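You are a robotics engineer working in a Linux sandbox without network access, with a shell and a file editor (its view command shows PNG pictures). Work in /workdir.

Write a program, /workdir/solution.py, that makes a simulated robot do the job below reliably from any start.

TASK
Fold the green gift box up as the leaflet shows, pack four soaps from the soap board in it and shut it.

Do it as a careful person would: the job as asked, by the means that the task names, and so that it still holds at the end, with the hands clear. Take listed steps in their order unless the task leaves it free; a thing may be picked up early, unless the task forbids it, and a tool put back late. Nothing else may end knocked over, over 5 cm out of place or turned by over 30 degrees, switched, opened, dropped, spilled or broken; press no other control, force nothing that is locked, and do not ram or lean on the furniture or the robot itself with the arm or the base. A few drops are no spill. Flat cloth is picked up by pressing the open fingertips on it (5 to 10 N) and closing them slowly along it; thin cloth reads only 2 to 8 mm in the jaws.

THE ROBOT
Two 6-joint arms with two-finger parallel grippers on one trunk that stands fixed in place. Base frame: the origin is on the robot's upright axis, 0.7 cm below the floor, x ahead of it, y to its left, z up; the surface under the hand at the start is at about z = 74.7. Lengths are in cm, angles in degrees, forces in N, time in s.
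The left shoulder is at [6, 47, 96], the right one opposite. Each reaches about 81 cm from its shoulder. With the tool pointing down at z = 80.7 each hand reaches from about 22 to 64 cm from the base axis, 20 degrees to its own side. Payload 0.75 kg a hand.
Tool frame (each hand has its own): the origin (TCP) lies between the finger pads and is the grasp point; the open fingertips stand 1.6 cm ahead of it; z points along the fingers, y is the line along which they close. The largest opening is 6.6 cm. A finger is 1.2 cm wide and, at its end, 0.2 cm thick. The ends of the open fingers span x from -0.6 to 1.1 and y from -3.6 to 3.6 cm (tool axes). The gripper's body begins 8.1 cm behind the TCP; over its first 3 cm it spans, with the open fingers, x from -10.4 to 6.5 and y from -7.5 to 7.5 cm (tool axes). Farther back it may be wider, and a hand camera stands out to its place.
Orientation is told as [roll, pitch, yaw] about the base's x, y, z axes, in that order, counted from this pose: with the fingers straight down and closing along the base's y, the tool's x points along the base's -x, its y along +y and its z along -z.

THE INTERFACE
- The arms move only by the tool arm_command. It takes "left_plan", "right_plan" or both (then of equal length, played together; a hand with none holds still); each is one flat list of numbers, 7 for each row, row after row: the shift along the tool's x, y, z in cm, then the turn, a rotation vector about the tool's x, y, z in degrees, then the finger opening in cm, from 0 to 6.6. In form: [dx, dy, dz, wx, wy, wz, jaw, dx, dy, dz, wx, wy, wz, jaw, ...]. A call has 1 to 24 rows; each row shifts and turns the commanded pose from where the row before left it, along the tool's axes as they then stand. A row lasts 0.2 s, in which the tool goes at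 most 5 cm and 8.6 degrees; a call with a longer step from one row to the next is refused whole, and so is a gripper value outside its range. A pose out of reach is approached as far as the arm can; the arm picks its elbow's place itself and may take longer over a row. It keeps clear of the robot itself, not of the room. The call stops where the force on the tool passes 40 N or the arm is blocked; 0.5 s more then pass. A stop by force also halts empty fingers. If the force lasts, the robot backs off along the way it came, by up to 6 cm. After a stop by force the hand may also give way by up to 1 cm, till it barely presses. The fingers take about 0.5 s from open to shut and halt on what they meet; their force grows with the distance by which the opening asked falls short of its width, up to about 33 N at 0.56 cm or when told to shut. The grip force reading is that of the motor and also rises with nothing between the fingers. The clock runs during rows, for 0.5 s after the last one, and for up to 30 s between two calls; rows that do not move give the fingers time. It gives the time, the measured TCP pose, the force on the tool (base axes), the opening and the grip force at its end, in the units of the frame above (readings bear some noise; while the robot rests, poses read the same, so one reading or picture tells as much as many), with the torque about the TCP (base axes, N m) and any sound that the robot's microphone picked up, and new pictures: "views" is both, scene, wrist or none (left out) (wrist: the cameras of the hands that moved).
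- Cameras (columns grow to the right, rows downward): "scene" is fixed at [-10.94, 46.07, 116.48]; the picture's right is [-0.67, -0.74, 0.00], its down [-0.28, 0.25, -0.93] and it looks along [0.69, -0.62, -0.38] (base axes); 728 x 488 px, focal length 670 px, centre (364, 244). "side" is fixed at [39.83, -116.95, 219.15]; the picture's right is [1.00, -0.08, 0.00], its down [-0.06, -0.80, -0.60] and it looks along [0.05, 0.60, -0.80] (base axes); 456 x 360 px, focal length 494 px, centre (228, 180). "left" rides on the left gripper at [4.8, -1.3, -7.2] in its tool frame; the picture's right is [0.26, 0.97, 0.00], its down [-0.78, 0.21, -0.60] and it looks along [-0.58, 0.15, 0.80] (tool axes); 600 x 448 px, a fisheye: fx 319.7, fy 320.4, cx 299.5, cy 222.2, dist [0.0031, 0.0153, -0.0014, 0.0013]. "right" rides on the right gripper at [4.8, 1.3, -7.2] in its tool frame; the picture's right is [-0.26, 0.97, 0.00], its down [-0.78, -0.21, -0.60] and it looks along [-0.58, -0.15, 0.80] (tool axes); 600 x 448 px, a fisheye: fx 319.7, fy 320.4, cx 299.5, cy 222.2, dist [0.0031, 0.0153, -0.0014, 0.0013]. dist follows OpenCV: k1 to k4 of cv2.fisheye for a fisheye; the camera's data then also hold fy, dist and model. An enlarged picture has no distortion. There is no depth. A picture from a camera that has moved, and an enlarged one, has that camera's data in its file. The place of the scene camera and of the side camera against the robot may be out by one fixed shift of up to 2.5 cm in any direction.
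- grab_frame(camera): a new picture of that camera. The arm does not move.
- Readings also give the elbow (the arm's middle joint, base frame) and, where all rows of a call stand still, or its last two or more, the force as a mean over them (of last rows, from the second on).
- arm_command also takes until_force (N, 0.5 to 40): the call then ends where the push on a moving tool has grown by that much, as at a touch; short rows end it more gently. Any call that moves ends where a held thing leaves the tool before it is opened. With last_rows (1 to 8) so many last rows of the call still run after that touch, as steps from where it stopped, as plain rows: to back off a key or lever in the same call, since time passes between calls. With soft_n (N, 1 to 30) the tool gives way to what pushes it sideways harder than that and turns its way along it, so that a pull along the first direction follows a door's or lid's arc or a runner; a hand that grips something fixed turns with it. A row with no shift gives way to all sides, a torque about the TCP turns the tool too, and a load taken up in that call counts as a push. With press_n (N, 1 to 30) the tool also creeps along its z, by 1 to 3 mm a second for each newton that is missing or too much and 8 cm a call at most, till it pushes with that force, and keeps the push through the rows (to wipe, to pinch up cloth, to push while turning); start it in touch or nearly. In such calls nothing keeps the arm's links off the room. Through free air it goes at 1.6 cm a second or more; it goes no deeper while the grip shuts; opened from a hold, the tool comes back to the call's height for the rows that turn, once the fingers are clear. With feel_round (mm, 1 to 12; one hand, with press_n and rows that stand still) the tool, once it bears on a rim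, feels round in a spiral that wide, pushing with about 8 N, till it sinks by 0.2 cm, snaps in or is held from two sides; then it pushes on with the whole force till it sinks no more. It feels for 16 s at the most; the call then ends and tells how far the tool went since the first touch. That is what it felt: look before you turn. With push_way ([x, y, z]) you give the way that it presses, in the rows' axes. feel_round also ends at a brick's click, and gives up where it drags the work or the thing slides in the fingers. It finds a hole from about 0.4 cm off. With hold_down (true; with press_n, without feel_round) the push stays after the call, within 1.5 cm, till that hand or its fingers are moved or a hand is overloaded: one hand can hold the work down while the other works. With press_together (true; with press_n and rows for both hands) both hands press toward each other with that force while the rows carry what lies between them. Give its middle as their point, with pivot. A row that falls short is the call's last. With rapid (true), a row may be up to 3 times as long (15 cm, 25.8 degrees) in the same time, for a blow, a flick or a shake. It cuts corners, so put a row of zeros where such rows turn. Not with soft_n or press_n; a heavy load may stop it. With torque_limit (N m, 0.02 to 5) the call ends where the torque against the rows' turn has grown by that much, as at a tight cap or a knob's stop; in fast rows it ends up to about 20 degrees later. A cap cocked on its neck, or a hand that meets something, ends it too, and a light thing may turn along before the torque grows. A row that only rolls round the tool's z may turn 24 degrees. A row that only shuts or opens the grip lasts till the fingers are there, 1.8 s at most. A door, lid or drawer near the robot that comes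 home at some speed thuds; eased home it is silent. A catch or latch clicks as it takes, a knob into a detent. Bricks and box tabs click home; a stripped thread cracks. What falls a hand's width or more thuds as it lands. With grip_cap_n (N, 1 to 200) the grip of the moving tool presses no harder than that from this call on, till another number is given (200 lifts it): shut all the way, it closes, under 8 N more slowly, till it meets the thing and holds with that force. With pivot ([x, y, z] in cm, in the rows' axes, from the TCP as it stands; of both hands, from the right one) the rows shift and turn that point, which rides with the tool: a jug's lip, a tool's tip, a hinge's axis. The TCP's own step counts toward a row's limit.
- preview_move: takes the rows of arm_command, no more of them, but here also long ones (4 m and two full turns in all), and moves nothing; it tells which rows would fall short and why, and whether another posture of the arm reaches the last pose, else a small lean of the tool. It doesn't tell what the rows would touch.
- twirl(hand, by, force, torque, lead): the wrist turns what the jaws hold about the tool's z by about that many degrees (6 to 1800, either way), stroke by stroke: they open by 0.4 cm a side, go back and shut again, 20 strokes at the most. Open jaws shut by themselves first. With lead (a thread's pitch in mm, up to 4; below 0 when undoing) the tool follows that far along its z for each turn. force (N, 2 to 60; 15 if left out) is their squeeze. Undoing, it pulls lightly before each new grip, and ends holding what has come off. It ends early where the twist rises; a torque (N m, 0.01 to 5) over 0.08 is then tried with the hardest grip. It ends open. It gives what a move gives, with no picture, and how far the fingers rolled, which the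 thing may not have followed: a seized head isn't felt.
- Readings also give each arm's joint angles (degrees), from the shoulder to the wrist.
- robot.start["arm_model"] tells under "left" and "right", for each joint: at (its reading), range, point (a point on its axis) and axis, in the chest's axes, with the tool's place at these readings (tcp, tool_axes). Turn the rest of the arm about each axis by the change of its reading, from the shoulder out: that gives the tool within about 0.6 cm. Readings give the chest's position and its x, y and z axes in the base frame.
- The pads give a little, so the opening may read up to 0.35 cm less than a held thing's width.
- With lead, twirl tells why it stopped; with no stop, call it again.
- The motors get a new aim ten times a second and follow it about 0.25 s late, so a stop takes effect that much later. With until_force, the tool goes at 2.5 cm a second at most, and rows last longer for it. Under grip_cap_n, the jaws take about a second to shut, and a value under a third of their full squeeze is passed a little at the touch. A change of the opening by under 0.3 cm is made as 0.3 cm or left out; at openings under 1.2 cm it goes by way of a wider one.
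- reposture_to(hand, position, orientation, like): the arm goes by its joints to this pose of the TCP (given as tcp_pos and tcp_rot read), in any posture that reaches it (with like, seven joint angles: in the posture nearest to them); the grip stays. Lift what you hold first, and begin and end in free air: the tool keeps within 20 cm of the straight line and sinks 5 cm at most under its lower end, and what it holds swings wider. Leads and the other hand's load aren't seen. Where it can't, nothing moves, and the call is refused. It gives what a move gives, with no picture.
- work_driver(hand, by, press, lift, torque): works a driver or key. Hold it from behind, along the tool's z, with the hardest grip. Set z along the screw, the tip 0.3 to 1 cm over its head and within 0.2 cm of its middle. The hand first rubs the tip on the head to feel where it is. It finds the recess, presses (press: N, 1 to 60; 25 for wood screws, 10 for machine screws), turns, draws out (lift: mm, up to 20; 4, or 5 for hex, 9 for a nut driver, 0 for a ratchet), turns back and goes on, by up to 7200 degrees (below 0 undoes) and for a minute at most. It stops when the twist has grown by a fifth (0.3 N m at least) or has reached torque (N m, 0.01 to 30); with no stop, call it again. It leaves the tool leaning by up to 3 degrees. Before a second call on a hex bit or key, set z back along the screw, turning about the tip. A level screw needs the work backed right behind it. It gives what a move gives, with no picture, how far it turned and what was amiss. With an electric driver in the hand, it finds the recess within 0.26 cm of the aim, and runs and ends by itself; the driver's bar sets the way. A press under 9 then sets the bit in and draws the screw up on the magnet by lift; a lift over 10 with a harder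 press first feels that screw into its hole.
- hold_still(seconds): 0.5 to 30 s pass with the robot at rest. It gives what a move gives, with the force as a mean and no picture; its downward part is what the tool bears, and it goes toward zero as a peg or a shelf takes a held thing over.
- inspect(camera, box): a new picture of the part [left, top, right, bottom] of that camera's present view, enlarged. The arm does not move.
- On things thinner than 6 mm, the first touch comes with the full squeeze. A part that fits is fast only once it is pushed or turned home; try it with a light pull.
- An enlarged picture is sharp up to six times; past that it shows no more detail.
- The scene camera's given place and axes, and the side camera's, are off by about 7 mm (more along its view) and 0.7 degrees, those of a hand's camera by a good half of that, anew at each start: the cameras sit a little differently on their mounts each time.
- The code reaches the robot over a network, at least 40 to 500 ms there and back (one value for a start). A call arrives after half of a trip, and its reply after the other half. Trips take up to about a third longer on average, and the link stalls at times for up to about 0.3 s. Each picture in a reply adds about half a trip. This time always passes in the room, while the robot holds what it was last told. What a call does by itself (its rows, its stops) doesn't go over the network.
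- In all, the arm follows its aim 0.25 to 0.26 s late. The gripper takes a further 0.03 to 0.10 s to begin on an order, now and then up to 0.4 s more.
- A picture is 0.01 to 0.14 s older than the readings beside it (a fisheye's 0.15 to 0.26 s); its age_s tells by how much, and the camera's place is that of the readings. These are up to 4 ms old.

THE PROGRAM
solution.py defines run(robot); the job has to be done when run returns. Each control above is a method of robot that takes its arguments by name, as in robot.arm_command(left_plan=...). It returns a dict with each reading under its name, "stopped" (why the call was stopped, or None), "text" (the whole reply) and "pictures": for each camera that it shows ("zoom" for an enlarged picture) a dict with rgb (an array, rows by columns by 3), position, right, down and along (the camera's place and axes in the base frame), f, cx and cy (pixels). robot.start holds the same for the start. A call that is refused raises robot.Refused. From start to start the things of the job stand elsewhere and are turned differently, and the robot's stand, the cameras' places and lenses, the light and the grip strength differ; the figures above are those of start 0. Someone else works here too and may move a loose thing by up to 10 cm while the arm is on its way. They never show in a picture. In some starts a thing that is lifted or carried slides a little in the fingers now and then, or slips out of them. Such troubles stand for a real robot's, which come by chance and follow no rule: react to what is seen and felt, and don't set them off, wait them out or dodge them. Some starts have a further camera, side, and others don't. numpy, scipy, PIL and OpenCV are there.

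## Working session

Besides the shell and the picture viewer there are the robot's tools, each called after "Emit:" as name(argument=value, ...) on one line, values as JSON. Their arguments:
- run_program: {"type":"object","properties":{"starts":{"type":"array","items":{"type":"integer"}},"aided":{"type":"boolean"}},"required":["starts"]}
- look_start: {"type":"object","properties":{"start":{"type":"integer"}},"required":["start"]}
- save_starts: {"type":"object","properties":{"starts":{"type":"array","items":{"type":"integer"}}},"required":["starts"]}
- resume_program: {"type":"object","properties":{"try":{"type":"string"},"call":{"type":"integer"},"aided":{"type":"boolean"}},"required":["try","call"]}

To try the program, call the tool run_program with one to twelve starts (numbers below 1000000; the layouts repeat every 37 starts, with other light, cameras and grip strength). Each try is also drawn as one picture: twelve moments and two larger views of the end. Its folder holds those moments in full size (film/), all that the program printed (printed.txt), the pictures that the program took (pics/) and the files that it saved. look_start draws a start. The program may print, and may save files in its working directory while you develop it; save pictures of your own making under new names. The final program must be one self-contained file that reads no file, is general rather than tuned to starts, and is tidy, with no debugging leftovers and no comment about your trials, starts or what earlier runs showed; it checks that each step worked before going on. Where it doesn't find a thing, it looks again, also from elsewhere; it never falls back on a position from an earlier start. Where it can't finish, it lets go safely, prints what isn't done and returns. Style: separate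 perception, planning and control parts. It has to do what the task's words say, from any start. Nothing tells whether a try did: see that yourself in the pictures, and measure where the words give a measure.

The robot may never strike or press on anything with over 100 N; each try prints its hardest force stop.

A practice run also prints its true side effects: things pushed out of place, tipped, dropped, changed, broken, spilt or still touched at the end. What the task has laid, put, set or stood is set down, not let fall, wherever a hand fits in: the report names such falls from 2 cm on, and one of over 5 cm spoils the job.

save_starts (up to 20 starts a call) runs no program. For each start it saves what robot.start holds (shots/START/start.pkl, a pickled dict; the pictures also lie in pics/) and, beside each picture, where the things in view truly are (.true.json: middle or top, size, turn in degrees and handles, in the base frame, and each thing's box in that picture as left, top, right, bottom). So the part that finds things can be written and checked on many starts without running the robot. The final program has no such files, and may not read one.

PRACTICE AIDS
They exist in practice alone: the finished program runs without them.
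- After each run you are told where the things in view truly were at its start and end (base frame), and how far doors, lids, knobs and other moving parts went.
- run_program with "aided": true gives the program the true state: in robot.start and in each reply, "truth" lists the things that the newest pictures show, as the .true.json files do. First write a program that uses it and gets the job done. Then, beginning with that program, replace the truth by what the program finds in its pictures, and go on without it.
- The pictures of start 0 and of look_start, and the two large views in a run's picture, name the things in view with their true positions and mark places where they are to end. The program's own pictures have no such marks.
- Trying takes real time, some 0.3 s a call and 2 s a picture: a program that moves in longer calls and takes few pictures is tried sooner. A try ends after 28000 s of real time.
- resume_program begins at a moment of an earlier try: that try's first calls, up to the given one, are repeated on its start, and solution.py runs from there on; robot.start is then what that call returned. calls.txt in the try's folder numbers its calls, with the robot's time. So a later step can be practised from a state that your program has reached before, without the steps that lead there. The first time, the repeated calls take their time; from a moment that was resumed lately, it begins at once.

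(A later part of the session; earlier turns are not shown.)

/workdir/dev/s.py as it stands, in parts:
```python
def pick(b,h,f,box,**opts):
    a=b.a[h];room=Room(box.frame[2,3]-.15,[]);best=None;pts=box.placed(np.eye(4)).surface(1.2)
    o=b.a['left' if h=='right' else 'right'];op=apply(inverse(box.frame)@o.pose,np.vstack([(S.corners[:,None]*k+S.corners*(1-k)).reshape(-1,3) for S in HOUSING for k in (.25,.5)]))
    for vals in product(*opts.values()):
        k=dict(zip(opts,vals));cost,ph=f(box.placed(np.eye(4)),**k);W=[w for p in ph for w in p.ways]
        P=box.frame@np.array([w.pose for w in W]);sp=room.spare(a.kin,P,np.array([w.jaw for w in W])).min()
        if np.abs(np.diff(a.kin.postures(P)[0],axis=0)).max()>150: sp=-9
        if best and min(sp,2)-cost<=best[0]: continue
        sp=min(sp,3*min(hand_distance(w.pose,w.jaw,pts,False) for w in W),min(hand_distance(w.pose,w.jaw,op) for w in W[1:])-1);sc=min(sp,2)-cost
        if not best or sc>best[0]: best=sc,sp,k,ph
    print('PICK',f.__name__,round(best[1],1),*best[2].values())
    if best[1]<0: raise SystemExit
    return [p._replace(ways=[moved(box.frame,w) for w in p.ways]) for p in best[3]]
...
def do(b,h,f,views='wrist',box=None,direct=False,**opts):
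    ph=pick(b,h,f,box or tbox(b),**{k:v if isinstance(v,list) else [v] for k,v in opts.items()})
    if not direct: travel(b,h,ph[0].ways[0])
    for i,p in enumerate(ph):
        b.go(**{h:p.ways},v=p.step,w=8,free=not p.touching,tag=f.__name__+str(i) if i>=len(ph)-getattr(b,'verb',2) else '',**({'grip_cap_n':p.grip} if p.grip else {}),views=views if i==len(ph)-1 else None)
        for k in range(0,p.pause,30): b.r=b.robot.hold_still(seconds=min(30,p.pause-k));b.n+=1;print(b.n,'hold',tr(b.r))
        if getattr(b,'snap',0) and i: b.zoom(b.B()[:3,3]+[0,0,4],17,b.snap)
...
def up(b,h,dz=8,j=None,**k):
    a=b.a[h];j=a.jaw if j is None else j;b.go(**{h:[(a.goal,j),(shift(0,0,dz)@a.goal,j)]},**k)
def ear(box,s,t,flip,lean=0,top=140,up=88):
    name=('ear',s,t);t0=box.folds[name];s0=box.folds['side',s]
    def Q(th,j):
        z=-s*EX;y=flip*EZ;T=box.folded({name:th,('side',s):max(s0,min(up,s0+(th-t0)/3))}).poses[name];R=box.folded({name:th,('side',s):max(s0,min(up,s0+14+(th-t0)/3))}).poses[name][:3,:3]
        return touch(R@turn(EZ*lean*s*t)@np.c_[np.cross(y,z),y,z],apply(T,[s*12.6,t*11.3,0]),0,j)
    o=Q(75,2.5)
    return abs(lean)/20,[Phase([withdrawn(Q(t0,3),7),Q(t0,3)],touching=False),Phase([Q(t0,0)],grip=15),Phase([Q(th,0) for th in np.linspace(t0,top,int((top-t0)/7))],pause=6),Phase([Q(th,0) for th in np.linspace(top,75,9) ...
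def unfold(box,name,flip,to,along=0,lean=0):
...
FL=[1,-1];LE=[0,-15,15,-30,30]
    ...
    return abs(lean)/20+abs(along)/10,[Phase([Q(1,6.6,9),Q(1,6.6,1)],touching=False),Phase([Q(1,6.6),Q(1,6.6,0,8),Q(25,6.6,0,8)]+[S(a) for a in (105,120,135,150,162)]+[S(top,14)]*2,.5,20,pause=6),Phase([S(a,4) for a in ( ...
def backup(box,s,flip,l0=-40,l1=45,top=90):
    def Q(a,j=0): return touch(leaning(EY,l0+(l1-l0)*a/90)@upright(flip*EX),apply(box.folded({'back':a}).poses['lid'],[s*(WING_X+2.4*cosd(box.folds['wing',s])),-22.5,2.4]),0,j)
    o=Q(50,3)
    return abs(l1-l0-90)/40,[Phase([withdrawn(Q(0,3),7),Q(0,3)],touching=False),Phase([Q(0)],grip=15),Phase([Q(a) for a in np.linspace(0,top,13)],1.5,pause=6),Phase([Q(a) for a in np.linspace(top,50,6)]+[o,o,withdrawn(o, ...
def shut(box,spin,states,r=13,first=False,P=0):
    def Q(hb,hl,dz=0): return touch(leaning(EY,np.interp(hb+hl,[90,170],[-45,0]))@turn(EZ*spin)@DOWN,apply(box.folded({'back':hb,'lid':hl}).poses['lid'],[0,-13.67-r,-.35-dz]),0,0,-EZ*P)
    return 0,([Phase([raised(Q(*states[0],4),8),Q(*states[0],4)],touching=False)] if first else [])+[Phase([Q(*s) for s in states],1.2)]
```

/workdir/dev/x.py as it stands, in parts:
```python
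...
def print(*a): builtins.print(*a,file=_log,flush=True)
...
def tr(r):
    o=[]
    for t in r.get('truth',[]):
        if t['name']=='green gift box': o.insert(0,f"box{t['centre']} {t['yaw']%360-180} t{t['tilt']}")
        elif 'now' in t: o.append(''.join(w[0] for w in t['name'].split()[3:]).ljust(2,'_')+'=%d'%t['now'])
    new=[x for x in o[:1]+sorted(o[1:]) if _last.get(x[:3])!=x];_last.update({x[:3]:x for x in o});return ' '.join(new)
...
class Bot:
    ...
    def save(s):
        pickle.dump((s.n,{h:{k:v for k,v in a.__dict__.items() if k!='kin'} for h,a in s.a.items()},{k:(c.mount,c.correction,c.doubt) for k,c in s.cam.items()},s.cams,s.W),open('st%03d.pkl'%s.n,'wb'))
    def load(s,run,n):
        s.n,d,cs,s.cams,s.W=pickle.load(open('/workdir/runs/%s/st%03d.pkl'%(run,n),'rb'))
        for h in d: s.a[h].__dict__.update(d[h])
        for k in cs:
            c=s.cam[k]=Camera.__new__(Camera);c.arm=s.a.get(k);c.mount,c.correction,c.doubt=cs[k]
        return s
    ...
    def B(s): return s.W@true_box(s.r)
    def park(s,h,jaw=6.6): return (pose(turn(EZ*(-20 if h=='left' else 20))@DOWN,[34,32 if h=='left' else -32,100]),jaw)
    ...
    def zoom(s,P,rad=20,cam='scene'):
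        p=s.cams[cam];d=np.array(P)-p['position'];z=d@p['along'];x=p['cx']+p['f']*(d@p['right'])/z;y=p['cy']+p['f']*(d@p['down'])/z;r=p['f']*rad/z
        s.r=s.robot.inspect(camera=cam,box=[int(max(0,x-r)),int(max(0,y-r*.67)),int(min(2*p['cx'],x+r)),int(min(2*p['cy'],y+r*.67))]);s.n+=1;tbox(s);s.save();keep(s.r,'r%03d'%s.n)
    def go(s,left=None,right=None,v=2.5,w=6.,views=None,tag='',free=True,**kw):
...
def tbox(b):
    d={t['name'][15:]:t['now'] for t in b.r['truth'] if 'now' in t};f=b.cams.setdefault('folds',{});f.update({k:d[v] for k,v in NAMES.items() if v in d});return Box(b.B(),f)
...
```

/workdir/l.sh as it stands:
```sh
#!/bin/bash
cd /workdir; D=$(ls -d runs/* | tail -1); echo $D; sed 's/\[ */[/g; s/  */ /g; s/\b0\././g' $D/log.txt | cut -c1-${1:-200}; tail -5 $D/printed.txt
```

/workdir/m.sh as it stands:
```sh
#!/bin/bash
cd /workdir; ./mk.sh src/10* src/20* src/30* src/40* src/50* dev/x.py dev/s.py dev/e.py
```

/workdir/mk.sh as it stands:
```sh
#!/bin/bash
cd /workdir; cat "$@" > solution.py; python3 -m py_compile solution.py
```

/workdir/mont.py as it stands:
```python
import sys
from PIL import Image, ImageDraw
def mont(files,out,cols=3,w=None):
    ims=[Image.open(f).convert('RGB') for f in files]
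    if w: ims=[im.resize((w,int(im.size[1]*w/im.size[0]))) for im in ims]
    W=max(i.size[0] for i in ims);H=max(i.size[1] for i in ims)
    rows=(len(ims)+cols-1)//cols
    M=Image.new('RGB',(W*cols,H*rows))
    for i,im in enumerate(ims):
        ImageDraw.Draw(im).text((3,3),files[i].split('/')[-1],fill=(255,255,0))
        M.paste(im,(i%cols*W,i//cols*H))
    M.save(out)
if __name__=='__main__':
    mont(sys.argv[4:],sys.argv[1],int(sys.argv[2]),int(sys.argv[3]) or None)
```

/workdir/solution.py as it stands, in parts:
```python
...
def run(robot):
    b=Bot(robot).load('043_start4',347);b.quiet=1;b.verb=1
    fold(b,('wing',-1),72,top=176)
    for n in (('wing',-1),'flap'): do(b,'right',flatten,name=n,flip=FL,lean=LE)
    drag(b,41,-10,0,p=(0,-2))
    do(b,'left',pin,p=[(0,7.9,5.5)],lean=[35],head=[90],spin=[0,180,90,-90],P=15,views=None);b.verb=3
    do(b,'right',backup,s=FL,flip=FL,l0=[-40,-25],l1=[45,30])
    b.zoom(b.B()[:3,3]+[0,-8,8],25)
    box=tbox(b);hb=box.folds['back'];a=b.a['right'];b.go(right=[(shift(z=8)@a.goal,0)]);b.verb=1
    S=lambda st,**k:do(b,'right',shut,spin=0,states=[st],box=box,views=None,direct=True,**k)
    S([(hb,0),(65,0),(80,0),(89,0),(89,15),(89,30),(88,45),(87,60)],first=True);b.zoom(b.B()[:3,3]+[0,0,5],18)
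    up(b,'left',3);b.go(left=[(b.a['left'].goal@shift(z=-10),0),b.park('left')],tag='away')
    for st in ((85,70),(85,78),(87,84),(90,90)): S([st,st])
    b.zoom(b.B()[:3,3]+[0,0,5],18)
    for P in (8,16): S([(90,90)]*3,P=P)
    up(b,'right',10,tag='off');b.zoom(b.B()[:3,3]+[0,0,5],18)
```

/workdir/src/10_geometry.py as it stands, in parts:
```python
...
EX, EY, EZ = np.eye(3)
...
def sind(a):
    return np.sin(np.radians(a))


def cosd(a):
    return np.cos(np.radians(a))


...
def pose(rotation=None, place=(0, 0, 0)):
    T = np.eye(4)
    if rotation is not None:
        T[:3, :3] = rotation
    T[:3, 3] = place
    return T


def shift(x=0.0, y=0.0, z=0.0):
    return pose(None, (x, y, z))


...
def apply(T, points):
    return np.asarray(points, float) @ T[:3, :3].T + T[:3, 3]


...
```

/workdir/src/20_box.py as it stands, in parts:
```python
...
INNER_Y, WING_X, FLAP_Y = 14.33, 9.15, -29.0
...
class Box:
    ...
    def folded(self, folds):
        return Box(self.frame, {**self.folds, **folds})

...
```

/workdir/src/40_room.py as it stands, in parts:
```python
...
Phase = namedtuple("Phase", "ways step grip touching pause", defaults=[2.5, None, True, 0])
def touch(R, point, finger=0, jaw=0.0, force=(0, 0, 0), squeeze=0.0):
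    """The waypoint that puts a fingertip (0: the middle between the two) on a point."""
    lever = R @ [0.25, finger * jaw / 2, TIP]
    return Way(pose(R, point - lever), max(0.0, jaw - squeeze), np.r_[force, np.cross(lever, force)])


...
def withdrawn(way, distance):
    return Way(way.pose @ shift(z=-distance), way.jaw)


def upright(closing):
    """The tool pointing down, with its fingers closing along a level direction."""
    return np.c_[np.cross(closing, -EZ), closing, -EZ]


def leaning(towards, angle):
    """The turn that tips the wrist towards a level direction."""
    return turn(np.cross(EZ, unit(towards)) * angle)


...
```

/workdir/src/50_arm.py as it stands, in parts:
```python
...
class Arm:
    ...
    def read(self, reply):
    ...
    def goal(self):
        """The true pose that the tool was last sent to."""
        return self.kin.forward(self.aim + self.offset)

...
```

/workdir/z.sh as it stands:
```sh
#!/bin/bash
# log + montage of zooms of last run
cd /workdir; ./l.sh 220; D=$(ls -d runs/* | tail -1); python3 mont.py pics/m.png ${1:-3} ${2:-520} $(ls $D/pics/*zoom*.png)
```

```bash
cd /workdir && ./z.sh 2 520
```

```text
runs/044_start4
PICK lift 3.7 ('wing', -1) 1 0 176
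354 lift5 r e [.2 .1 .2] F [0 -1 -4] gap 6.6 .1 box[44.6, -9.3, 74.9] -3.0 t0 bw=0 l_=0 lbe=79 lf=97 llw=91 ls=89 rbe=70 rlw=1 rs=89
PICK lift 3.7 ('wing', -1) 1 0 176
361 lift5 r e [.1 . . ] F [0 0 -4] gap 6.6 .1 box[44.5, -9.3, 74.9] -2.0 t0 rlw=17
PICK lift 4.0 ('wing', -1) 1 0 176
368 lift5 r e [-. .1 . ] F [0 0 -4] gap 6.6 .1 box[44.9, -9.1, 74.9] -1.0 t0 rlw=32
PICK lift 3.3 ('wing', -1) -1 0 176
377 lift6 r e [.1 -. -.1] F [-1 0 -5] gap 6.6 .1 box[45.3, -9.1, 74.9] -1.0 t0 rlw=77
PICK flatten 4.0 ('wing', -1) 1 0
382 hold box[45.3, -9.0, 74.9] .0 t0 rlw=169
383 flatten2 r e [-. . .1] F [0 0 -4] gap 6.58 .1 box[45.8, -9.0, 74.9] .0 t0 rlw=100
PICK flatten 4.0 flap -1 0
387 hold box[45.6, -9.0, 74.9] .0 t0 lf=169
388 flatten2 r e [-.1 -.2 -.1] F [0 0 -4] gap 6.58 .0 box[45.9, -8.4, 74.9] .0 t0 lf=102
390 drag r e [-.4 -. -.3] F [0 0 -4] gap 6.58 .0 box[41.3, -10.0, 74.9] 1.0 t0 fw=89 iw=89 lfe=89 wt=90
PICK pin .5 (0, 7.9, 5.5) 35 90 180 15
393 pin1 l e [-.3 .2 -.2] F [1 -2 2] gap .0 22.7 
PICK backup .9 -1 1 -40 30
396 backup1 r e [.1 . -.1] F [2 0 2] gap .88 .0 lf=101
398 backup2 r e [-.1 -.7 -. ] F [-9 -17 0] gap .25 15.4 box[42.2, -9.8, 77.1] -3.0 t16 fw=90 l_=70 lf=104 lfe=90 rbe=72 rlw=90 wt=89
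399 hold rbe=73
400 backup3 r e [-.2 -.2 .3] F [-1 2 -4] gap 3.02 .0 box[41.8, -11.5, 75.0] 1.0 t0 fw=89 lf=102 lfe=89 rlw=89
PICK shut -15.1 0 [(-.0, 0), (65, 0), (80, 0), (89, 0), (89, 15), (89, 30), (88, 45), (87, 60)] True
```

```bash
cd /workdir; python3 - <<'EOF'
s=open('dev/s.py').read()
i=s.index('def backup');j=s.index('def shut')
s=s[:i]+'''def backup(box,s,flip,l0=-35,top=42):
    def Q(a,j=0): return touch(leaning(EY,l0+a*.85)@leaning(-s*EX,12)@upright(flip*EX),apply(box.folded({'back':a}).poses['lid'],[s*(WING_X-.75),-23.5,2.4]),0,j)
    o=Q(18,2.5)
    return abs(l0+35)/40,[Phase([withdrawn(Q(0,2.5),7),Q(0,2.5)],touching=False),Phase([Q(0)],grip=10),Phase([Q(a) for a in np.linspace(0,top,7)],1.5),Phase([Q(a) for a in np.linspace(top,18,4)]+[o,o,withdrawn(o,8)])]
'''+s[j:]
open('dev/s.py','w').write(s)
EOF
cat > dev/e.py <<'EOF'
def run(robot):
    b=Bot(robot).load('044_start4',390);b.quiet=1;b.verb=1
    do(b,'left',pin,p=[(-3,0,0)],lean=[25],head=[90,110],spin=[0,180,90,-90],P=18,views=None);b.verb=2
    do(b,'right',backup,s=1,flip=FL,l0=[-35,-25])
    b.zoom(b.B()[:3,3]+[0,-8,8],25)
    box=tbox(b);hb=box.folds['back'];a=b.a['right'];b.go(right=[(shift(z=8)@a.goal,0)]);b.verb=1
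    S=lambda st,**k:do(b,'right',shut,spin=0,states=[st],box=box,views=None,direct=True,**k)
    S([(hb,0),(35,0),(50,0),(65,0)],first=True);S([(65,0),(80,0),(89,10)]);S([(89,10),(89,20),(89,30)]);b.zoom(b.B()[:3,3]+[0,0,8],22)
    up(b,'left',2);b.go(left=[(b.a['left'].goal@shift(z=-9),0),b.park('left')],tag='away');box=tbox(b)
    S([(89,30),(88,45),(87,60)])
    for st in ((85,70),(85,78),(87,84),(90,90)): S([st,st])
    b.zoom(b.B()[:3,3]+[0,0,5],18)
    for P in (8,16): S([(90,90)]*3,P=P)
    up(b,'right',10,tag='off');b.zoom(b.B()[:3,3]+[0,0,5],18)
EOF
sed -i 's/if best\[1\]<0: raise SystemExit/if best[1]<getattr(b,"least",0): raise SystemExit/' dev/s.py; sed -i 's/b.quiet=1;b.verb=1$/b.quiet=1;b.verb=1;b.least=-4/' dev/e.py; sed -i 's/\[Phase(\[raised(Q(\*states\[0\],4),8),Q(\*states\[0\],4)\],touching=False)\]/[Phase([moved(shift(0,-6,12),Q(*states[0],2)),moved(shift(0,-6,0),Q(*states[0],2))],touching=False)]/' dev/s.py; ./m.sh
```

```text
(no output)
```

Emit:
resume_program(try="044_start4", call=390, aided=true)

```text
start 4: the program ran to its end; ended at 1337 s after 2 calls; force stops 0; side effects: none; picture: runs/045_start4/film.png
truly, at the start (base frame, cm): green gift box middle [42.7, -7.5, 74.9], turned 177.0 degrees; soap middle [38.5, 33.1, 76.6], turned -148.0 degrees; green gift box inside top [42.7, -7.6, 75.1], turned 177.0 degrees; soap middle [47.3, 20.7, 76.6], turned -147.0 degrees; soap middle [42.3, 26.4, 76.6], turned -144.0 degrees; soap middle [33.5, 38.8, 76.6], turned -143.0 degrees; green gift box right front ear middle [30.9, 4.0, 74.9], turned to -0.0 degrees (shut 90.0, open 0.0); green gift box right side middle [30.3, -6.8, 74.9], turned to 0.0 degrees (shut 90.0, open 0.0); green gift box front wall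 middle [43.3, 3.4, 74.9], turned to -0.0 degrees (shut 90.0, open 0.0); green gift box wall top middle [43.5, 6.5, 74.9], turned to -0.0 degrees (shut 90.0, open 0.0); green gift box inner wall middle [43.7, 9.6, 74.9], turned to -0.0 degrees (shut 90.0, open 0.0); green gift box right back ear middle [29.7, -17.5, 74.9], turned to 0.0 degrees (shut 90.0, open 0.0); green gift box back wall middle [42.0, -18.4, 74.9], turned to -0.0 degrees (shut 90.0, open 0.0); green gift box left front ear middle [55.7, 2.5, 74.9], turned to -0.0 degrees (shut 90.0, open 0.0); green gift box left side middle [55.1, -8.2, 74.9], turned to 0.0 degrees (shut 90.0, open 0.0); soap board middle [40.4, 29.7, 75.2], turned -145.0 degrees
truly, at the end (base frame, cm): green gift box middle [41.3, -10.0, 74.9], turned -179.0 degrees; soap middle [38.5, 33.1, 76.6], turned -148.0 degrees; green gift box inside top [41.3, -10.2, 75.1], turned -179.0 degrees; soap middle [47.3, 20.7, 76.6], turned -147.0 degrees; soap middle [42.3, 26.4, 76.6], turned -144.0 degrees; soap middle [33.5, 38.8, 76.6], turned -143.0 degrees; green gift box wall top middle [41.2, -2.2, 80.4], turned to 90.2 degrees (shut 90.0, open 0.0); green gift box left back ear middle [48.3, -18.3, 77.7], turned to 79.0 degrees (shut 90.0, open 0.0); green gift box inner wall middle [41.2, -2.6, 77.7], turned to 89.0 degrees (shut 90.0, open 0.0); green gift box right back ear middle [34.6, -19.0, 77.7], turned to 70.8 degrees (shut 90.0, open 0.0); green gift box left side middle [51.0, -9.8, 77.7], turned to 89.4 degrees (shut 90.0, open 0.0); green gift box right side middle [31.7, -10.2, 77.7], turned to 89.4 degrees (shut 90.0, open 0.0); green gift box front wall middle [41.2, -1.9, 77.7], turned to 89.5 degrees (shut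 90.0, open 0.0); green gift box back wall middle [41.6, -21.0, 74.9], turned to -0.0 degrees (shut 90.0, open 0.0); green gift box right front ear middle [34.4, -2.3, 77.7], turned to 89.6 degrees (shut 90.0, open 0.0); green gift box lid middle [41.8, -31.4, 74.9], turned to 0.0 degrees (shut 90.0, open 0.0)
truly, parts that move: green gift box right front ear turns from 90 (shut) to 0 (open) degrees: -0 at the start, -0 to 89.6 on the way, 89.6 at the end; green gift box right side turns from 90 (shut) to 0 (open) degrees: 0 at the start, 0 to 89.4 on the way, 89.4 at the end; green gift box front wall turns from 90 (shut) to 0 (open) degrees: -0 at the start, -0 to 89.5 on the way, 89.5 at the end; green gift box wall top turns from 90 (shut) to 0 (open) degrees: -0 at the start, -0 to 90.3 on the way, 90.2 at the end; green gift box inner wall turns from 90 (shut) to 0 (open) degrees: -0 at the start, -0 to 89 on the way, 89 at the end; green gift box right back ear turns from 90 (shut) to 0 (open) degrees: 0 at the start, 0 to 70.8 on the way, 70.8 at the end; green gift box back wall turns from 90 (shut) to 0 (open) degrees: -0 at the start, -0 to -0 on the way, -0 at the end; green gift box left front ear turns from 90 (shut) to 0 (open) degrees: -0 at the start, -0 to 89.6 on the way, 89.6 at the end
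```

```bash
cd /workdir && ./z.sh 2 520
```

```text
runs/045_start4
PICK pin -1.1 (-3, 0, 0) 25 110 90 18
 !! ['left hand out of reach, approached as far as the arm can: row 5 (row 5: the arm would meet the other arm; short by 1.4 cm and 4.0 degrees)']ls: cannot access 'runs/045_start4/pics/*zoom*.png': No such file or directory
Traceback (most recent call last):
  File "/workdir/mont.py", line 14, in <module>
    mont(sys.argv[4:],sys.argv[1],int(sys.argv[2]),int(sys.argv[3]) or None)
    ~~~~^^^^^^^^^^^^^^^^^^^^^^^^^^^^^^^^^^^^^^^^^^^^^^^^^^^^^^^^^^^^^^^^^^^^
  File "/workdir/mont.py", line 6, in mont
    W=max(i.size[0] for i in ims);H=max(i.size[1] for i in ims)
ValueError: max() iterable argument is empty
```

```bash
cd /workdir && sed -i "s/b.least=-4$/b.least=-4;b.go(right=(shift(0,-22,8)@b.a['right'].goal,3))/" dev/e.py; ./m.sh
```

```text
(no output)
```

Emit:
resume_program(try="044_start4", call=390, aided=true)

```text
start 4: the program ran to its end; ended at 1358 s after 11 calls; force stops 0; side effects: gift box is still touched; picture: runs/046_start4/film.png
truly, at the start (base frame, cm): green gift box middle [42.7, -7.5, 74.9], turned 177.0 degrees; soap middle [38.5, 33.1, 76.6], turned -148.0 degrees; green gift box inside top [42.7, -7.6, 75.1], turned 177.0 degrees; soap middle [47.3, 20.7, 76.6], turned -147.0 degrees; soap middle [42.3, 26.4, 76.6], turned -144.0 degrees; soap middle [33.5, 38.8, 76.6], turned -143.0 degrees; green gift box right front ear middle [30.9, 4.0, 74.9], turned to -0.0 degrees (shut 90.0, open 0.0); green gift box right side middle [30.3, -6.8, 74.9], turned to 0.0 degrees (shut 90.0, open 0.0); green gift box front wall middle [43.3, 3.4, 74.9], turned to -0.0 degrees (shut 90.0, open 0.0); green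 gift box wall top middle [43.5, 6.5, 74.9], turned to -0.0 degrees (shut 90.0, open 0.0); green gift box inner wall middle [43.7, 9.6, 74.9], turned to -0.0 degrees (shut 90.0, open 0.0); green gift box right back ear middle [29.7, -17.5, 74.9], turned to 0.0 degrees (shut 90.0, open 0.0); green gift box back wall middle [42.0, -18.4, 74.9], turned to -0.0 degrees (shut 90.0, open 0.0); green gift box left front ear middle [55.7, 2.5, 74.9], turned to -0.0 degrees (shut 90.0, open 0.0); green gift box left side middle [55.1, -8.2, 74.9], turned to 0.0 degrees (shut 90.0, open 0.0); soap board middle [40.4, 29.7, 75.2], turned -145.0 degrees
truly, at the end (base frame, cm): green gift box middle [41.2, -10.0, 74.9], turned -180.0 degrees; soap middle [38.5, 33.1, 76.6], turned -148.0 degrees; green gift box inside top [41.2, -10.2, 75.1], turned -180.0 degrees; soap middle [47.3, 20.7, 76.6], turned -147.0 degrees; soap middle [42.3, 26.4, 76.6], turned -144.0 degrees; soap middle [33.5, 38.8, 76.6], turned -143.0 degrees; green gift box right side middle [31.5, -10.0, 77.7], turned to 89.0 degrees (shut 90.0, open 0.0); green gift box inner wall middle [41.2, -2.6, 77.7], turned to 92.2 degrees (shut 90.0, open 0.0); green gift box right front ear middle [34.4, -2.2, 77.7], turned to 89.6 degrees (shut 90.0, open 0.0); green gift box front wall middle [41.2, -1.9, 77.7], turned to 89.5 degrees (shut 90.0, open 0.0); green gift box wall top middle [41.2, -2.2, 80.4], turned to 87.1 degrees (shut 90.0, open 0.0); green gift box right back ear middle [34.3, -18.8, 77.7], turned to 72.0 degrees (shut 90.0, open 0.0); green gift box left front ear middle [47.9, -2.2, 77.7], turned to 89.6 degrees (shut 90.0, open 0.0); green gift box back wall middle [41.2, -21.0, 74.9],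 turned to -0.0 degrees (shut 90.0, open 0.0); green gift box left side middle [50.9, -10.0, 77.7], turned to 89.3 degrees (shut 90.0, open 0.0); green gift box left back ear middle [48.0, -18.4, 77.7], turned to 79.0 degrees (shut 90.0, open 0.0)
truly, parts that move: green gift box right front ear turns from 90 (shut) to 0 (open) degrees: -0 at the start, -0 to 89.6 on the way, 89.6 at the end; green gift box right side turns from 90 (shut) to 0 (open) degrees: 0 at the start, 0 to 89.4 on the way, 89 at the end; green gift box front wall turns from 90 (shut) to 0 (open) degrees: -0 at the start, -0 to 89.5 on the way, 89.5 at the end; green gift box wall top turns from 90 (shut) to 0 (open) degrees: -0 at the start, -0 to 90.2 on the way, 87.1 at the end; green gift box inner wall turns from 90 (shut) to 0 (open) degrees: -0 at the start, -0 to 92.2 on the way, 92.2 at the end; green gift box right back ear turns from 90 (shut) to 0 (open) degrees: 0 at the start, 0 to 72 on the way, 72 at the end; green gift box back wall turns from 90 (shut) to 0 (open) degrees: -0 at the start, -0 to 11.5 on the way, -0 at the end; green gift box left front ear turns from 90 (shut) to 0 (open) degrees: -0 at the start, -0 to 89.6 on the way, 89.6 at the end
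```

```bash
cd /workdir && ./z.sh 2 520
```

```text
runs/046_start4
PICK pin 1.1 (-3, 0, 0) 25 110 -90 18
394 pin1 l e [-.1 .4 -.1] F [6 -7 10] gap .0 .0 box[41.3, -10.0, 74.9] 1.0 t0 bw=0 fw=89 iw=89 l_=0 lbe=79 lf=101 ls=89 rbe=70 rs=89 wt=90
PICK backup 4.0 1 1 -35
398 backup2 r e [-.2 -.6 -.8] F [-6 -7 -5] gap .4 9.8 box[41.3, -10.2, 75.4] .0 t2 bw=11 iw=92 l_=32 lf=97 llw=99 rbe=71 rs=88 wt=87
399 backup3 r e [-. -.1 -. ] F [2 1 -3] gap 2.55 .0 box[41.2, -10.0, 74.9] .0 t0 bw=0 llw=91 rbe=72 rs=89
PICK shut -7.1 0 [(-.0, 0), (35, 0), (50, 0), (65, 0)] True
```

```bash
cd /workdir && python3 - <<'EOF'
s=open('dev/s.py').read()
i=s.index('def backup');j=s.index('def shut')
s=s[:i]+'''def backup(box,s,flip,l0=-15,top=56):
    def Q(a,j=0,f=0): return touch(leaning(EY,l0+a*.6)@leaning(-s*EX,14)@upright(flip*EX),apply(box.folded({'back':a}).poses['lid'],[s*(WING_X-.9),-22,2.8]),0,j,f*np.array([0,sind(a-20),cosd(a-20)]))
    o=Q(32,2.5)
    return abs(l0+15)/40,[Phase([withdrawn(Q(0,2.5),7),Q(0,2.5)],touching=False),Phase([Q(0)],grip=7)]+[Phase([Q(a,0,4) for a in np.linspace(a0,a0+top/2,5)],1.5) for a0 in (0,top/2)]+[Phase([Q(a) for a in np.linspace(top,32,4)]+[o,o,withdrawn(o,8)])]
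'''+s[j:]
open('dev/s.py','w').write(s)
e=open('dev/e.py').read()
e=e.replace("p=[(-3,0,0)],lean=[25]","p=[(-4,-3.5,0)],lean=[30]").replace("P=18,views=None);b.verb=2","P=24,views=None);b.verb=3").replace("l0=[-35,-25]","l0=[-15,-25]").replace("    box=tbox(b);hb=","    print(tr(b.r));box=tbox(b);hb=")
open('dev/e.py','w').write(e)
EOF
./m.sh
```

```text
(no output)
```

Emit:
resume_program(try="044_start4", call=390, aided=true)

```text
start 4: the program ran to its end; ended at 1362 s after 13 calls; force stops 0; side effects: gift box is still touched; picture: runs/047_start4/film.png
truly, at the start (base frame, cm): green gift box middle [42.7, -7.5, 74.9], turned 177.0 degrees; soap middle [38.5, 33.1, 76.6], turned -148.0 degrees; green gift box inside top [42.7, -7.6, 75.1], turned 177.0 degrees; soap middle [47.3, 20.7, 76.6], turned -147.0 degrees; soap middle [42.3, 26.4, 76.6], turned -144.0 degrees; soap middle [33.5, 38.8, 76.6], turned -143.0 degrees; green gift box right front ear middle [30.9, 4.0, 74.9], turned to -0.0 degrees (shut 90.0, open 0.0); green gift box right side middle [30.3, -6.8, 74.9], turned to 0.0 degrees (shut 90.0, open 0.0); green gift box front wall middle [43.3, 3.4, 74.9], turned to -0.0 degrees (shut 90.0, open 0.0); green gift box wall top middle [43.5, 6.5, 74.9], turned to -0.0 degrees (shut 90.0, open 0.0); green gift box inner wall middle [43.7, 9.6, 74.9], turned to -0.0 degrees (shut 90.0, open 0.0); green gift box right back ear middle [29.7, -17.5, 74.9], turned to 0.0 degrees (shut 90.0, open 0.0); green gift box back wall middle [42.0, -18.4, 74.9], turned to -0.0 degrees (shut 90.0, open 0.0); green gift box left front ear middle [55.7, 2.5, 74.9], turned to -0.0 degrees (shut 90.0, open 0.0); green gift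 box left side middle [55.1, -8.2, 74.9], turned to 0.0 degrees (shut 90.0, open 0.0); soap board middle [40.4, 29.7, 75.2], turned -145.0 degrees
truly, at the end (base frame, cm): green gift box middle [41.3, -10.0, 74.9], turned -179.0 degrees; soap middle [38.5, 33.1, 76.6], turned -148.0 degrees; green gift box inside top [41.3, -10.2, 75.1], turned -179.0 degrees; soap middle [47.3, 20.7, 76.6], turned -147.0 degrees; soap middle [42.3, 26.4, 76.6], turned -144.0 degrees; soap middle [33.5, 38.8, 76.6], turned -143.0 degrees; green gift box right side middle [31.6, -10.2, 77.7], turned to 89.3 degrees (shut 90.0, open 0.0); green gift box right back ear middle [34.6, -18.9, 77.7], turned to 70.8 degrees (shut 90.0, open 0.0); green gift box back wall middle [41.5, -20.9, 74.9], turned to 0.0 degrees (shut 90.0, open 0.0); green gift box inner wall middle [41.2, -2.5, 77.7], turned to 89.1 degrees (shut 90.0, open 0.0); green gift box front wall middle [41.2, -1.8, 77.7], turned to 89.5 degrees (shut 90.0, open 0.0); green gift box wall top middle [41.2, -2.1, 80.4], turned to 90.2 degrees (shut 90.0, open 0.0); green gift box left back ear middle [48.3, -18.2, 77.7], turned to 79.0 degrees (shut 90.0, open 0.0); green gift box left side middle [51.0, -9.8, 77.7], turned to 89.3 degrees (shut 90.0, open 0.0); green gift box left front ear middle [47.9, -2.0, 77.7], turned to 89.6 degrees (shut 90.0, open 0.0); green gift box lid middle [41.7, -31.3, 74.9], turned to -0.0 degrees (shut 90.0, open 0.0)
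truly, parts that move: green gift box right front ear turns from 90 (shut) to 0 (open) degrees: -0 at the start, -0 to -0 on the way, -0 at the end; green gift box right side turns from 90 (shut) to 0 (open) degrees: 0 at the start, 0 to 89.4 on the way, 89.3 at the end; green gift box front wall turns from 90 (shut) to 0 (open) degrees: -0 at the start, -0 to 89.5 on the way, 89.5 at the end; green gift box wall top turns from 90 (shut) to 0 (open) degrees: -0 at the start, -0 to 90.2 on the way, 90.2 at the end; green gift box inner wall turns from 90 (shut) to 0 (open) degrees: -0 at the start, -0 to 89.1 on the way, 89.1 at the end; green gift box right back ear turns from 90 (shut) to 0 (open) degrees: 0 at the start, 0 to 70.8 on the way, 70.8 at the end; green gift box back wall turns from 90 (shut) to 0 (open) degrees: -0 at the start, -0 to -0 on the way, 0 at the end; green gift box left front ear turns from 90 (shut) to 0 (open) degrees: -0 at the start, -0 to 89.6 on the way, 89.6 at the end
```

```bash
cd /workdir && ./z.sh 2 520
```

```text
runs/047_start4
PICK pin .1 (-4, -3.5, 0) 30 110 180 24
395 pin1 l e [-.2 .1 .2] F [-4 8 12] gap .0 26.6 box[41.3, -10.0, 74.9] 1.0 t0 bw=0 fw=89 iw=89 l_=0 lbe=79 lf=101 ls=89 rbe=70 rs=89 wt=90
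PICK backup 2.7 1 1 -25
399 backup2 r e [.1 .1 . ] F [0 0 -5] gap .0 11.1 llw=79
400 backup3 r e [-.1 .5 1. ] F [-5 -4 1] gap .0 11.1 
401 backup4 r e [-.1 -.3 -.1] F [0 0 -5] gap 2.5 .0 
lfe=89
PICK shut -7.1 0 [(.0, 0), (35, 0), (50, 0), (65, 0)] True
```

```bash
cd /workdir && sed -i 's/o=Q(32,2.5)/o=Q(32,4.5)/; s/\[withdrawn(Q(0,2.5),7),Q(0,2.5)\]/[withdrawn(Q(0,5),7),Q(0,5)]/; s/s\*(WING_X-.9),-22,2.8/s*(WING_X-.4),-22.3,2.4/' dev/s.py; ./m.sh
```

```text
(no output)
```

Emit:
resume_program(try="044_start4", call=390, aided=true)

```text
start 4: the program ran to its end; ended at 1364 s after 13 calls; force stops 0; side effects: gift box is still touched; picture: runs/048_start4/film.png
truly, at the start (base frame, cm): green gift box middle [42.7, -7.5, 74.9], turned 177.0 degrees; soap middle [38.5, 33.1, 76.6], turned -148.0 degrees; green gift box inside top [42.7, -7.6, 75.1], turned 177.0 degrees; soap middle [47.3, 20.7, 76.6], turned -147.0 degrees; soap middle [42.3, 26.4, 76.6], turned -144.0 degrees; soap middle [33.5, 38.8, 76.6], turned -143.0 degrees; green gift box right front ear middle [30.9, 4.0, 74.9], turned to -0.0 degrees (shut 90.0, open 0.0); green gift box right side middle [30.3, -6.8, 74.9], turned to 0.0 degrees (shut 90.0, open 0.0); green gift box front wall middle [43.3, 3.4, 74.9], turned to -0.0 degrees (shut 90.0, open 0.0); green gift box wall top middle [43.5, 6.5, 74.9], turned to -0.0 degrees (shut 90.0, open 0.0); green gift box inner wall middle [43.7, 9.6, 74.9], turned to -0.0 degrees (shut 90.0, open 0.0); green gift box right back ear middle [29.7, -17.5, 74.9], turned to 0.0 degrees (shut 90.0, open 0.0); green gift box back wall middle [42.0, -18.4, 74.9], turned to -0.0 degrees (shut 90.0, open 0.0); green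 gift box left front ear middle [55.7, 2.5, 74.9], turned to -0.0 degrees (shut 90.0, open 0.0); green gift box left side middle [55.1, -8.2, 74.9], turned to 0.0 degrees (shut 90.0, open 0.0); soap board middle [40.4, 29.7, 75.2], turned -145.0 degrees
truly, at the end (base frame, cm): green gift box middle [41.4, -10.1, 74.9], turned -179.0 degrees; soap middle [38.5, 33.1, 76.6], turned -148.0 degrees; green gift box inside top [41.4, -10.2, 75.1], turned -179.0 degrees; soap middle [47.3, 20.7, 76.6], turned -147.0 degrees; soap middle [42.3, 26.4, 76.6], turned -144.0 degrees; soap middle [33.5, 38.8, 76.6], turned -143.0 degrees; green gift box right side middle [31.7, -10.2, 77.7], turned to 88.8 degrees (shut 90.0, open 0.0); green gift box right back ear middle [34.6, -18.8, 77.7], turned to 73.0 degrees (shut 90.0, open 0.0); green gift box back wall middle [41.5, -21.0, 74.9], turned to 0.0 degrees (shut 90.0, open 0.0); green gift box inner wall middle [41.3, -2.6, 77.8], turned to 95.7 degrees (shut 90.0, open 0.0); green gift box front wall middle [41.3, -1.9, 77.7], turned to 89.5 degrees (shut 90.0, open 0.0); green gift box wall top middle [41.3, -2.2, 80.5], turned to 83.5 degrees (shut 90.0, open 0.0); green gift box left back ear middle [48.3, -18.4, 77.7], turned to 79.0 degrees (shut 90.0, open 0.0); green gift box left side middle [51.1, -10.0, 77.7], turned to 89.3 degrees (shut 90.0, open 0.0); green gift box left front ear middle [48.1, -2.1, 77.7], turned to 89.6 degrees (shut 90.0, open 0.0); green gift box right lid wing middle [32.9, -31.1, 79.0], turned to 100.6 degrees (shut 90.0, open 0.0)
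truly, parts that move: green gift box right front ear turns from 90 (shut) to 0 (open) degrees: -0 at the start, -0 to -0 on the way, -0 at the end; green gift box right side turns from 90 (shut) to 0 (open) degrees: 0 at the start, 0 to 89.4 on the way, 88.8 at the end; green gift box front wall turns from 90 (shut) to 0 (open) degrees: -0 at the start, -0 to 89.5 on the way, 89.5 at the end; green gift box wall top turns from 90 (shut) to 0 (open) degrees: -0 at the start, -0 to 90.2 on the way, 83.5 at the end; green gift box inner wall turns from 90 (shut) to 0 (open) degrees: -0 at the start, -0 to 95.7 on the way, 95.7 at the end; green gift box right back ear turns from 90 (shut) to 0 (open) degrees: 0 at the start, 0 to 73 on the way, 73 at the end; green gift box back wall turns from 90 (shut) to 0 (open) degrees: -0 at the start, -0 to 13.1 on the way, 0 at the end; green gift box left front ear turns from 90 (shut) to 0 (open) degrees: -0 at the start, -0 to 89.6 on the way, 89.6 at the end
```

```bash
cd /workdir && ./z.sh 2 520
```

```text
runs/048_start4
PICK pin .1 (-4, -3.5, 0) 30 110 180 24
395 pin1 l e [-.2 .2 .2] F [-2 2 12] gap .0 26.6 box[41.3, -10.0, 74.9] 1.0 t0 bw=0 fw=89 iw=89 l_=0 lbe=79 lf=101 ls=89 rbe=70 rs=89 wt=90
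PICK backup 2.0 1 1 -15
399 backup2 r e [-.2 -.1 -.8] F [1 0 -11] gap .35 9.4 box[41.3, -10.1, 75.2] 1.0 t2 bw=11 iw=90 l_=19 llw=97 rbe=71 rs=88 wt=88
400 backup3 r e [-.4 .2 . ] F [-8 -7 -8] gap .35 6.6 box[41.6, -9.8, 76.5] 3.0 t9 bw=13 iw=95 l_=52 llw=88 rbe=72 wt=83
401 backup4 r e [-.1 -.2 -.1] F [1 0 -4] gap 4.55 .0 box[41.4, -10.1, 74.9] 1.0 t0 bw=0 llw=91 rbe=73
lfe=89
PICK shut -7.1 0 [(.0, 0), (35, 0), (50, 0), (65, 0)] True
```

```bash
cd /workdir; sed -i 's/o=Q(75,2.5)/o=Q(91,2.5)/; s/np.linspace(top,75,9)/np.linspace(top,91,9)/' dev/s.py; python3 - <<'EOF'
e=open('dev/e.py').read()
e=e.replace("p=[(-4,-3.5,0)],lean=[30],head=[90,110],spin=[0,180,90,-90],P=24,views=None);b.verb=3","p=[(-3,7.9,5.5)],lean=[40],head=[90,110],spin=[0,180,90,-90],P=15,views=None)\n    for s in FL: do(b,'right',ear,s=s,t=-1,flip=FL,lean=LE,top=152)\n    b.go(right=(shift(0,-18,8)@b.a['right'].goal,3));up(b,'left',5)\n    do(b,'left',pin,p=[(-4,-1,0)],lean=[20],head=[90,110],spin=[0,180,90,-90],P=20,views=None);b.verb=3").replace("shift(0,-22,8)","shift(0,-12,8)")
open('dev/e.py','w').write(e)
EOF
./m.sh
```

```text
(no output)
```

Emit:
resume_program(try="044_start4", call=390, aided=true)

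```text
start 4: the program ran to its end; ended at 1459 s after 39 calls; force stops 0; side effects: gift box flap is still touched; picture: runs/049_start4/film.png
truly, at the start (base frame, cm): green gift box middle [42.7, -7.5, 74.9], turned 177.0 degrees; soap middle [38.5, 33.1, 76.6], turned -148.0 degrees; green gift box inside top [42.7, -7.6, 75.1], turned 177.0 degrees; soap middle [47.3, 20.7, 76.6], turned -147.0 degrees; soap middle [42.3, 26.4, 76.6], turned -144.0 degrees; soap middle [33.5, 38.8, 76.6], turned -143.0 degrees; green gift box right front ear middle [30.9, 4.0, 74.9], turned to -0.0 degrees (shut 90.0, open 0.0); green gift box right side middle [30.3, -6.8, 74.9], turned to 0.0 degrees (shut 90.0, open 0.0); green gift box front wall middle [43.3, 3.4, 74.9], turned to -0.0 degrees (shut 90.0, open 0.0); green gift box wall top middle [43.5, 6.5, 74.9], turned to -0.0 degrees (shut 90.0, open 0.0); green gift box inner wall middle [43.7, 9.6, 74.9], turned to -0.0 degrees (shut 90.0, open 0.0); green gift box right back ear middle [29.7, -17.5, 74.9], turned to 0.0 degrees (shut 90.0, open 0.0); green gift box back wall middle [42.0, -18.4, 74.9], turned to -0.0 degrees (shut 90.0, open 0.0); green gift box left front ear middle [55.7, 2.5, 74.9], turned to -0.0 degrees (shut 90.0, open 0.0); green gift box left side middle [55.1, -8.2, 74.9], turned to 0.0 degrees (shut 90.0, open 0.0); soap board middle [40.4, 29.7, 75.2], turned -145.0 degrees
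truly, at the end (base frame, cm): green gift box middle [35.5, 36.1, 83.1], turned -26.0 degrees; soap middle [38.5, 33.1, 76.6], turned -148.0 degrees; green gift box inside top [35.5, 36.1, 83.3], turned -26.0 degrees; soap middle [47.3, 20.7, 76.6], turned -147.0 degrees; soap middle [42.3, 26.4, 76.6], turned -144.0 degrees; soap middle [33.5, 38.8, 76.6], turned -143.0 degrees; green gift box lid middle [37.0, 42.8, 102.0], turned to 3.6 degrees (shut 90.0, open 0.0); green gift box right lid wing middle [44.0, 37.2, 103.1], turned to 100.0 degrees (shut 90.0, open 0.0); green gift box lid flap middle [35.6, 41.5, 110.2], turned to 76.7 degrees (shut 90.0, open 0.0); green gift box right back ear middle [42.5, 36.7, 91.2], turned to 87.2 degrees (shut 90.0, open 0.0); green gift box back wall middle [37.5, 41.9, 91.6], turned to 37.9 degrees (shut 90.0, open 0.0); green gift box left lid wing middle [27.9, 44.9, 101.7], turned to 91.3 degrees (shut 90.0, open 0.0); green gift box left back ear middle [30.4, 42.6, 90.2], turned to 86.6 degrees (shut 90.0, open 0.0); green gift box right side middle [43.2, 30.2, 85.8], turned to 89.4 degrees (shut 90.0, open 0.0); green gift box left side middle [25.8, 38.6, 84.2], turned to 89.1 degrees (shut 90.0, open 0.0); green gift box wall top middle [31.5, 27.6, 81.3], turned to 86.7 degrees (shut 90.0, open 0.0)
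truly, parts that move: green gift box right front ear turns from 90 (shut) to 0 (open) degrees: -0 at the start, -0 to 89.6 on the way, 89.6 at the end; green gift box right side turns from 90 (shut) to 0 (open) degrees: 0 at the start, 0 to 89.4 on the way, 89.4 at the end; green gift box front wall turns from 90 (shut) to 0 (open) degrees: -0 at the start, -0 to 89.9 on the way, 89.5 at the end; green gift box wall top turns from 90 (shut) to 0 (open) degrees: -0 at the start, -0 to 90.2 on the way, 86.7 at the end; green gift box inner wall turns from 90 (shut) to 0 (open) degrees: -0 at the start, -0 to 92.5 on the way, 92.5 at the end; green gift box right back ear turns from 90 (shut) to 0 (open) degrees: 0 at the start, 0 to 138.7 on the way, 87.2 at the end; green gift box back wall turns from 90 (shut) to 0 (open) degrees: -0 at the start, -0.1 to 90.5 on the way, 37.9 at the end; green gift box left front ear turns from 90 (shut) to 0 (open) degrees: -0 at the start, -0 to 89.6 on the way, 89.6 at the end
```

```bash
cd /workdir && ./z.sh 2 520
```

```text
runs/049_start4
PICK pin 4.0 (-3, 7.9, 5.5) 40 90 0 15
394 pin1 l e [-.3 .4 . ] F [2 -1 2] gap .0 5.7 box[41.3, -10.0, 74.9] 1.0 t0 bw=0 fw=89 iw=89 l_=0 lbe=79 ls=89 rbe=70 rlw=100 rs=89 wt=90
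PICK ear 3.9 1 -1 1 0 152
399 hold box[41.7, -9.8, 75.0] -1.0 t0 lbe=144 llw=91 wt=89
400 ear3 r e [-.2 -.2 -.4] F [-1 1 -4] gap 2.5 .1 box[41.6, -9.8, 74.9] -1.0 t0 lbe=86 lfe=89
PICK ear 3.4 -1 -1 1 -15 152
405 hold box[41.1, -9.9, 75.1] .0 t1 iw=92 rbe=138 rs=88 wt=86
406 ear3 r e [.1 . .2] F [1 1 -4] gap 2.52 .1 box[41.2, -9.7, 74.9] 1.0 t0 rbe=86 rfe=89 rs=89
PICK pin .0 (-4, -1, 0) 20 110 90 20
413 pin1 l e [-.3 .3 -.1] F [5 -11 10] gap .0 6.0 
PICK backup 3.8 1 1 -15
417 backup2 r e [-. .1 -.2] F [0 -1 -7] gap .38 7.3 bw=24 l_=5 lf=101 llw=100
418 backup3 r e [-.2 .3 .4] F [-8 -8 -4] gap .42 8.9 box[41.3, -9.6, 75.1] 1.0 t1 bw=56 l_=-1 llw=101 rbe=87
419 backup4 r e [-.1 -.1 -.2] F [0 -1 -5] gap 4.5 .0 box[41.2, -9.6, 74.9] 1.0 t0 bw=14 llw=91 rbe=86

PICK shut 4.0 0 [(14.0, 0), (35, 0), (50, 0), (65, 0)] True
423 shut1 r e [-.1 -.4 -.2] F [1 -1 -5] gap .0 .1 box[41.3, -9.3, 74.9] 2.0 t0 bw=56 l_=8 rbe=87
PICK shut 4.0 0 [(65, 0), (80, 0), (89, 10)]
424 shut0 r e [-.1 -.1 -.2] F [-6 -4 0] gap .0 .1 bw=87 l_=9 rbe=89
PICK shut 2.4 0 [(89, 10), (89, 20), (89, 30)]
 !! ['the left wrist leant on something, up to 12 N']
425 shut0 r e [.7 -1.3 .3] F [-6 -16 6] gap .0 .1 box[41.5, -8.9, 74.9] 5.0 t0 bw=90 l_=18 lf=100 rbe=90
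 !! ['the left wrist leant on something, up to 11 N']
429 away l e [.2 -.1 .9] F [6 -3 1] gap 6.6 .1 box[35.5, 36.1, 83.1] 154.0 t46 bw=37 l_=3 lf=76 rbe=87
PICK shut -42.7 0 [(89, 30), (88, 45), (87, 60)]
```

```bash
cd /workdir; cat >> dev/s.py <<'EOF'
def press(b,h,P,n=6):
    a=b.a[h];b.r=b.robot.arm_command(**{h+'_plan':[0,0,0,0,0,0,a.jaw]*n},press_n=P,hold_down=True,push_way=[float(x) for x in -a.pose[2,:3]]);b.n+=1;a.read(b.r)
    print(b.n,'press',a.pose[:3,3]-a.goal[:3,3],a.force,[l[:260] for l in b.r['text'].split('\n') if not l.startswith(('left_','right_','chest','truth','stops so far'))]);b.save()
EOF
cat > dev/e.py <<'EOF'
def run(robot):
    b=Bot(robot).load('049_start4',424);b.quiet=1;b.verb=1;b.least=-2;box=tbox(b)
    S=lambda st,**k:do(b,'right',shut,spin=0,states=[st],box=box,views=None,direct=True,**k)
    S([(89,10),(70,0),(55,0)]);b.go(left=[(b.a['left'].goal,0),(b.a['left'].goal@shift(z=-10),0)],tag='out')
    do(b,'left',pin,p=[(0,7.9,5.5)],lean=[40],head=[90],spin=[0,180],P=0,views=None);press(b,'left',15)
    S([(55,0),(70,0),(89,10),(89,20),(89,30)]);S([(89,30),(89,45),(89,60)]);b.zoom(b.B()[:3,3]+[0,0,8],20)
    S([(89,68)]*2);a=b.a['left'];b.go(left=[(shift(0,3,4)@a.goal,0),(shift(0,12,8)@a.goal,0)],tag='away',free=False);box=tbox(b)
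    for st in ((89,74),(89,80),(89,85),(90,90)): S([st,st])
    b.zoom(b.B()[:3,3]+[0,0,5],18)
    for P in (8,16): S([(90,90)]*3,P=P)
    up(b,'right',10,tag='off');b.zoom(b.B()[:3,3]+[0,0,5],18)
EOF
./m.sh
```

```text
(no output)
```

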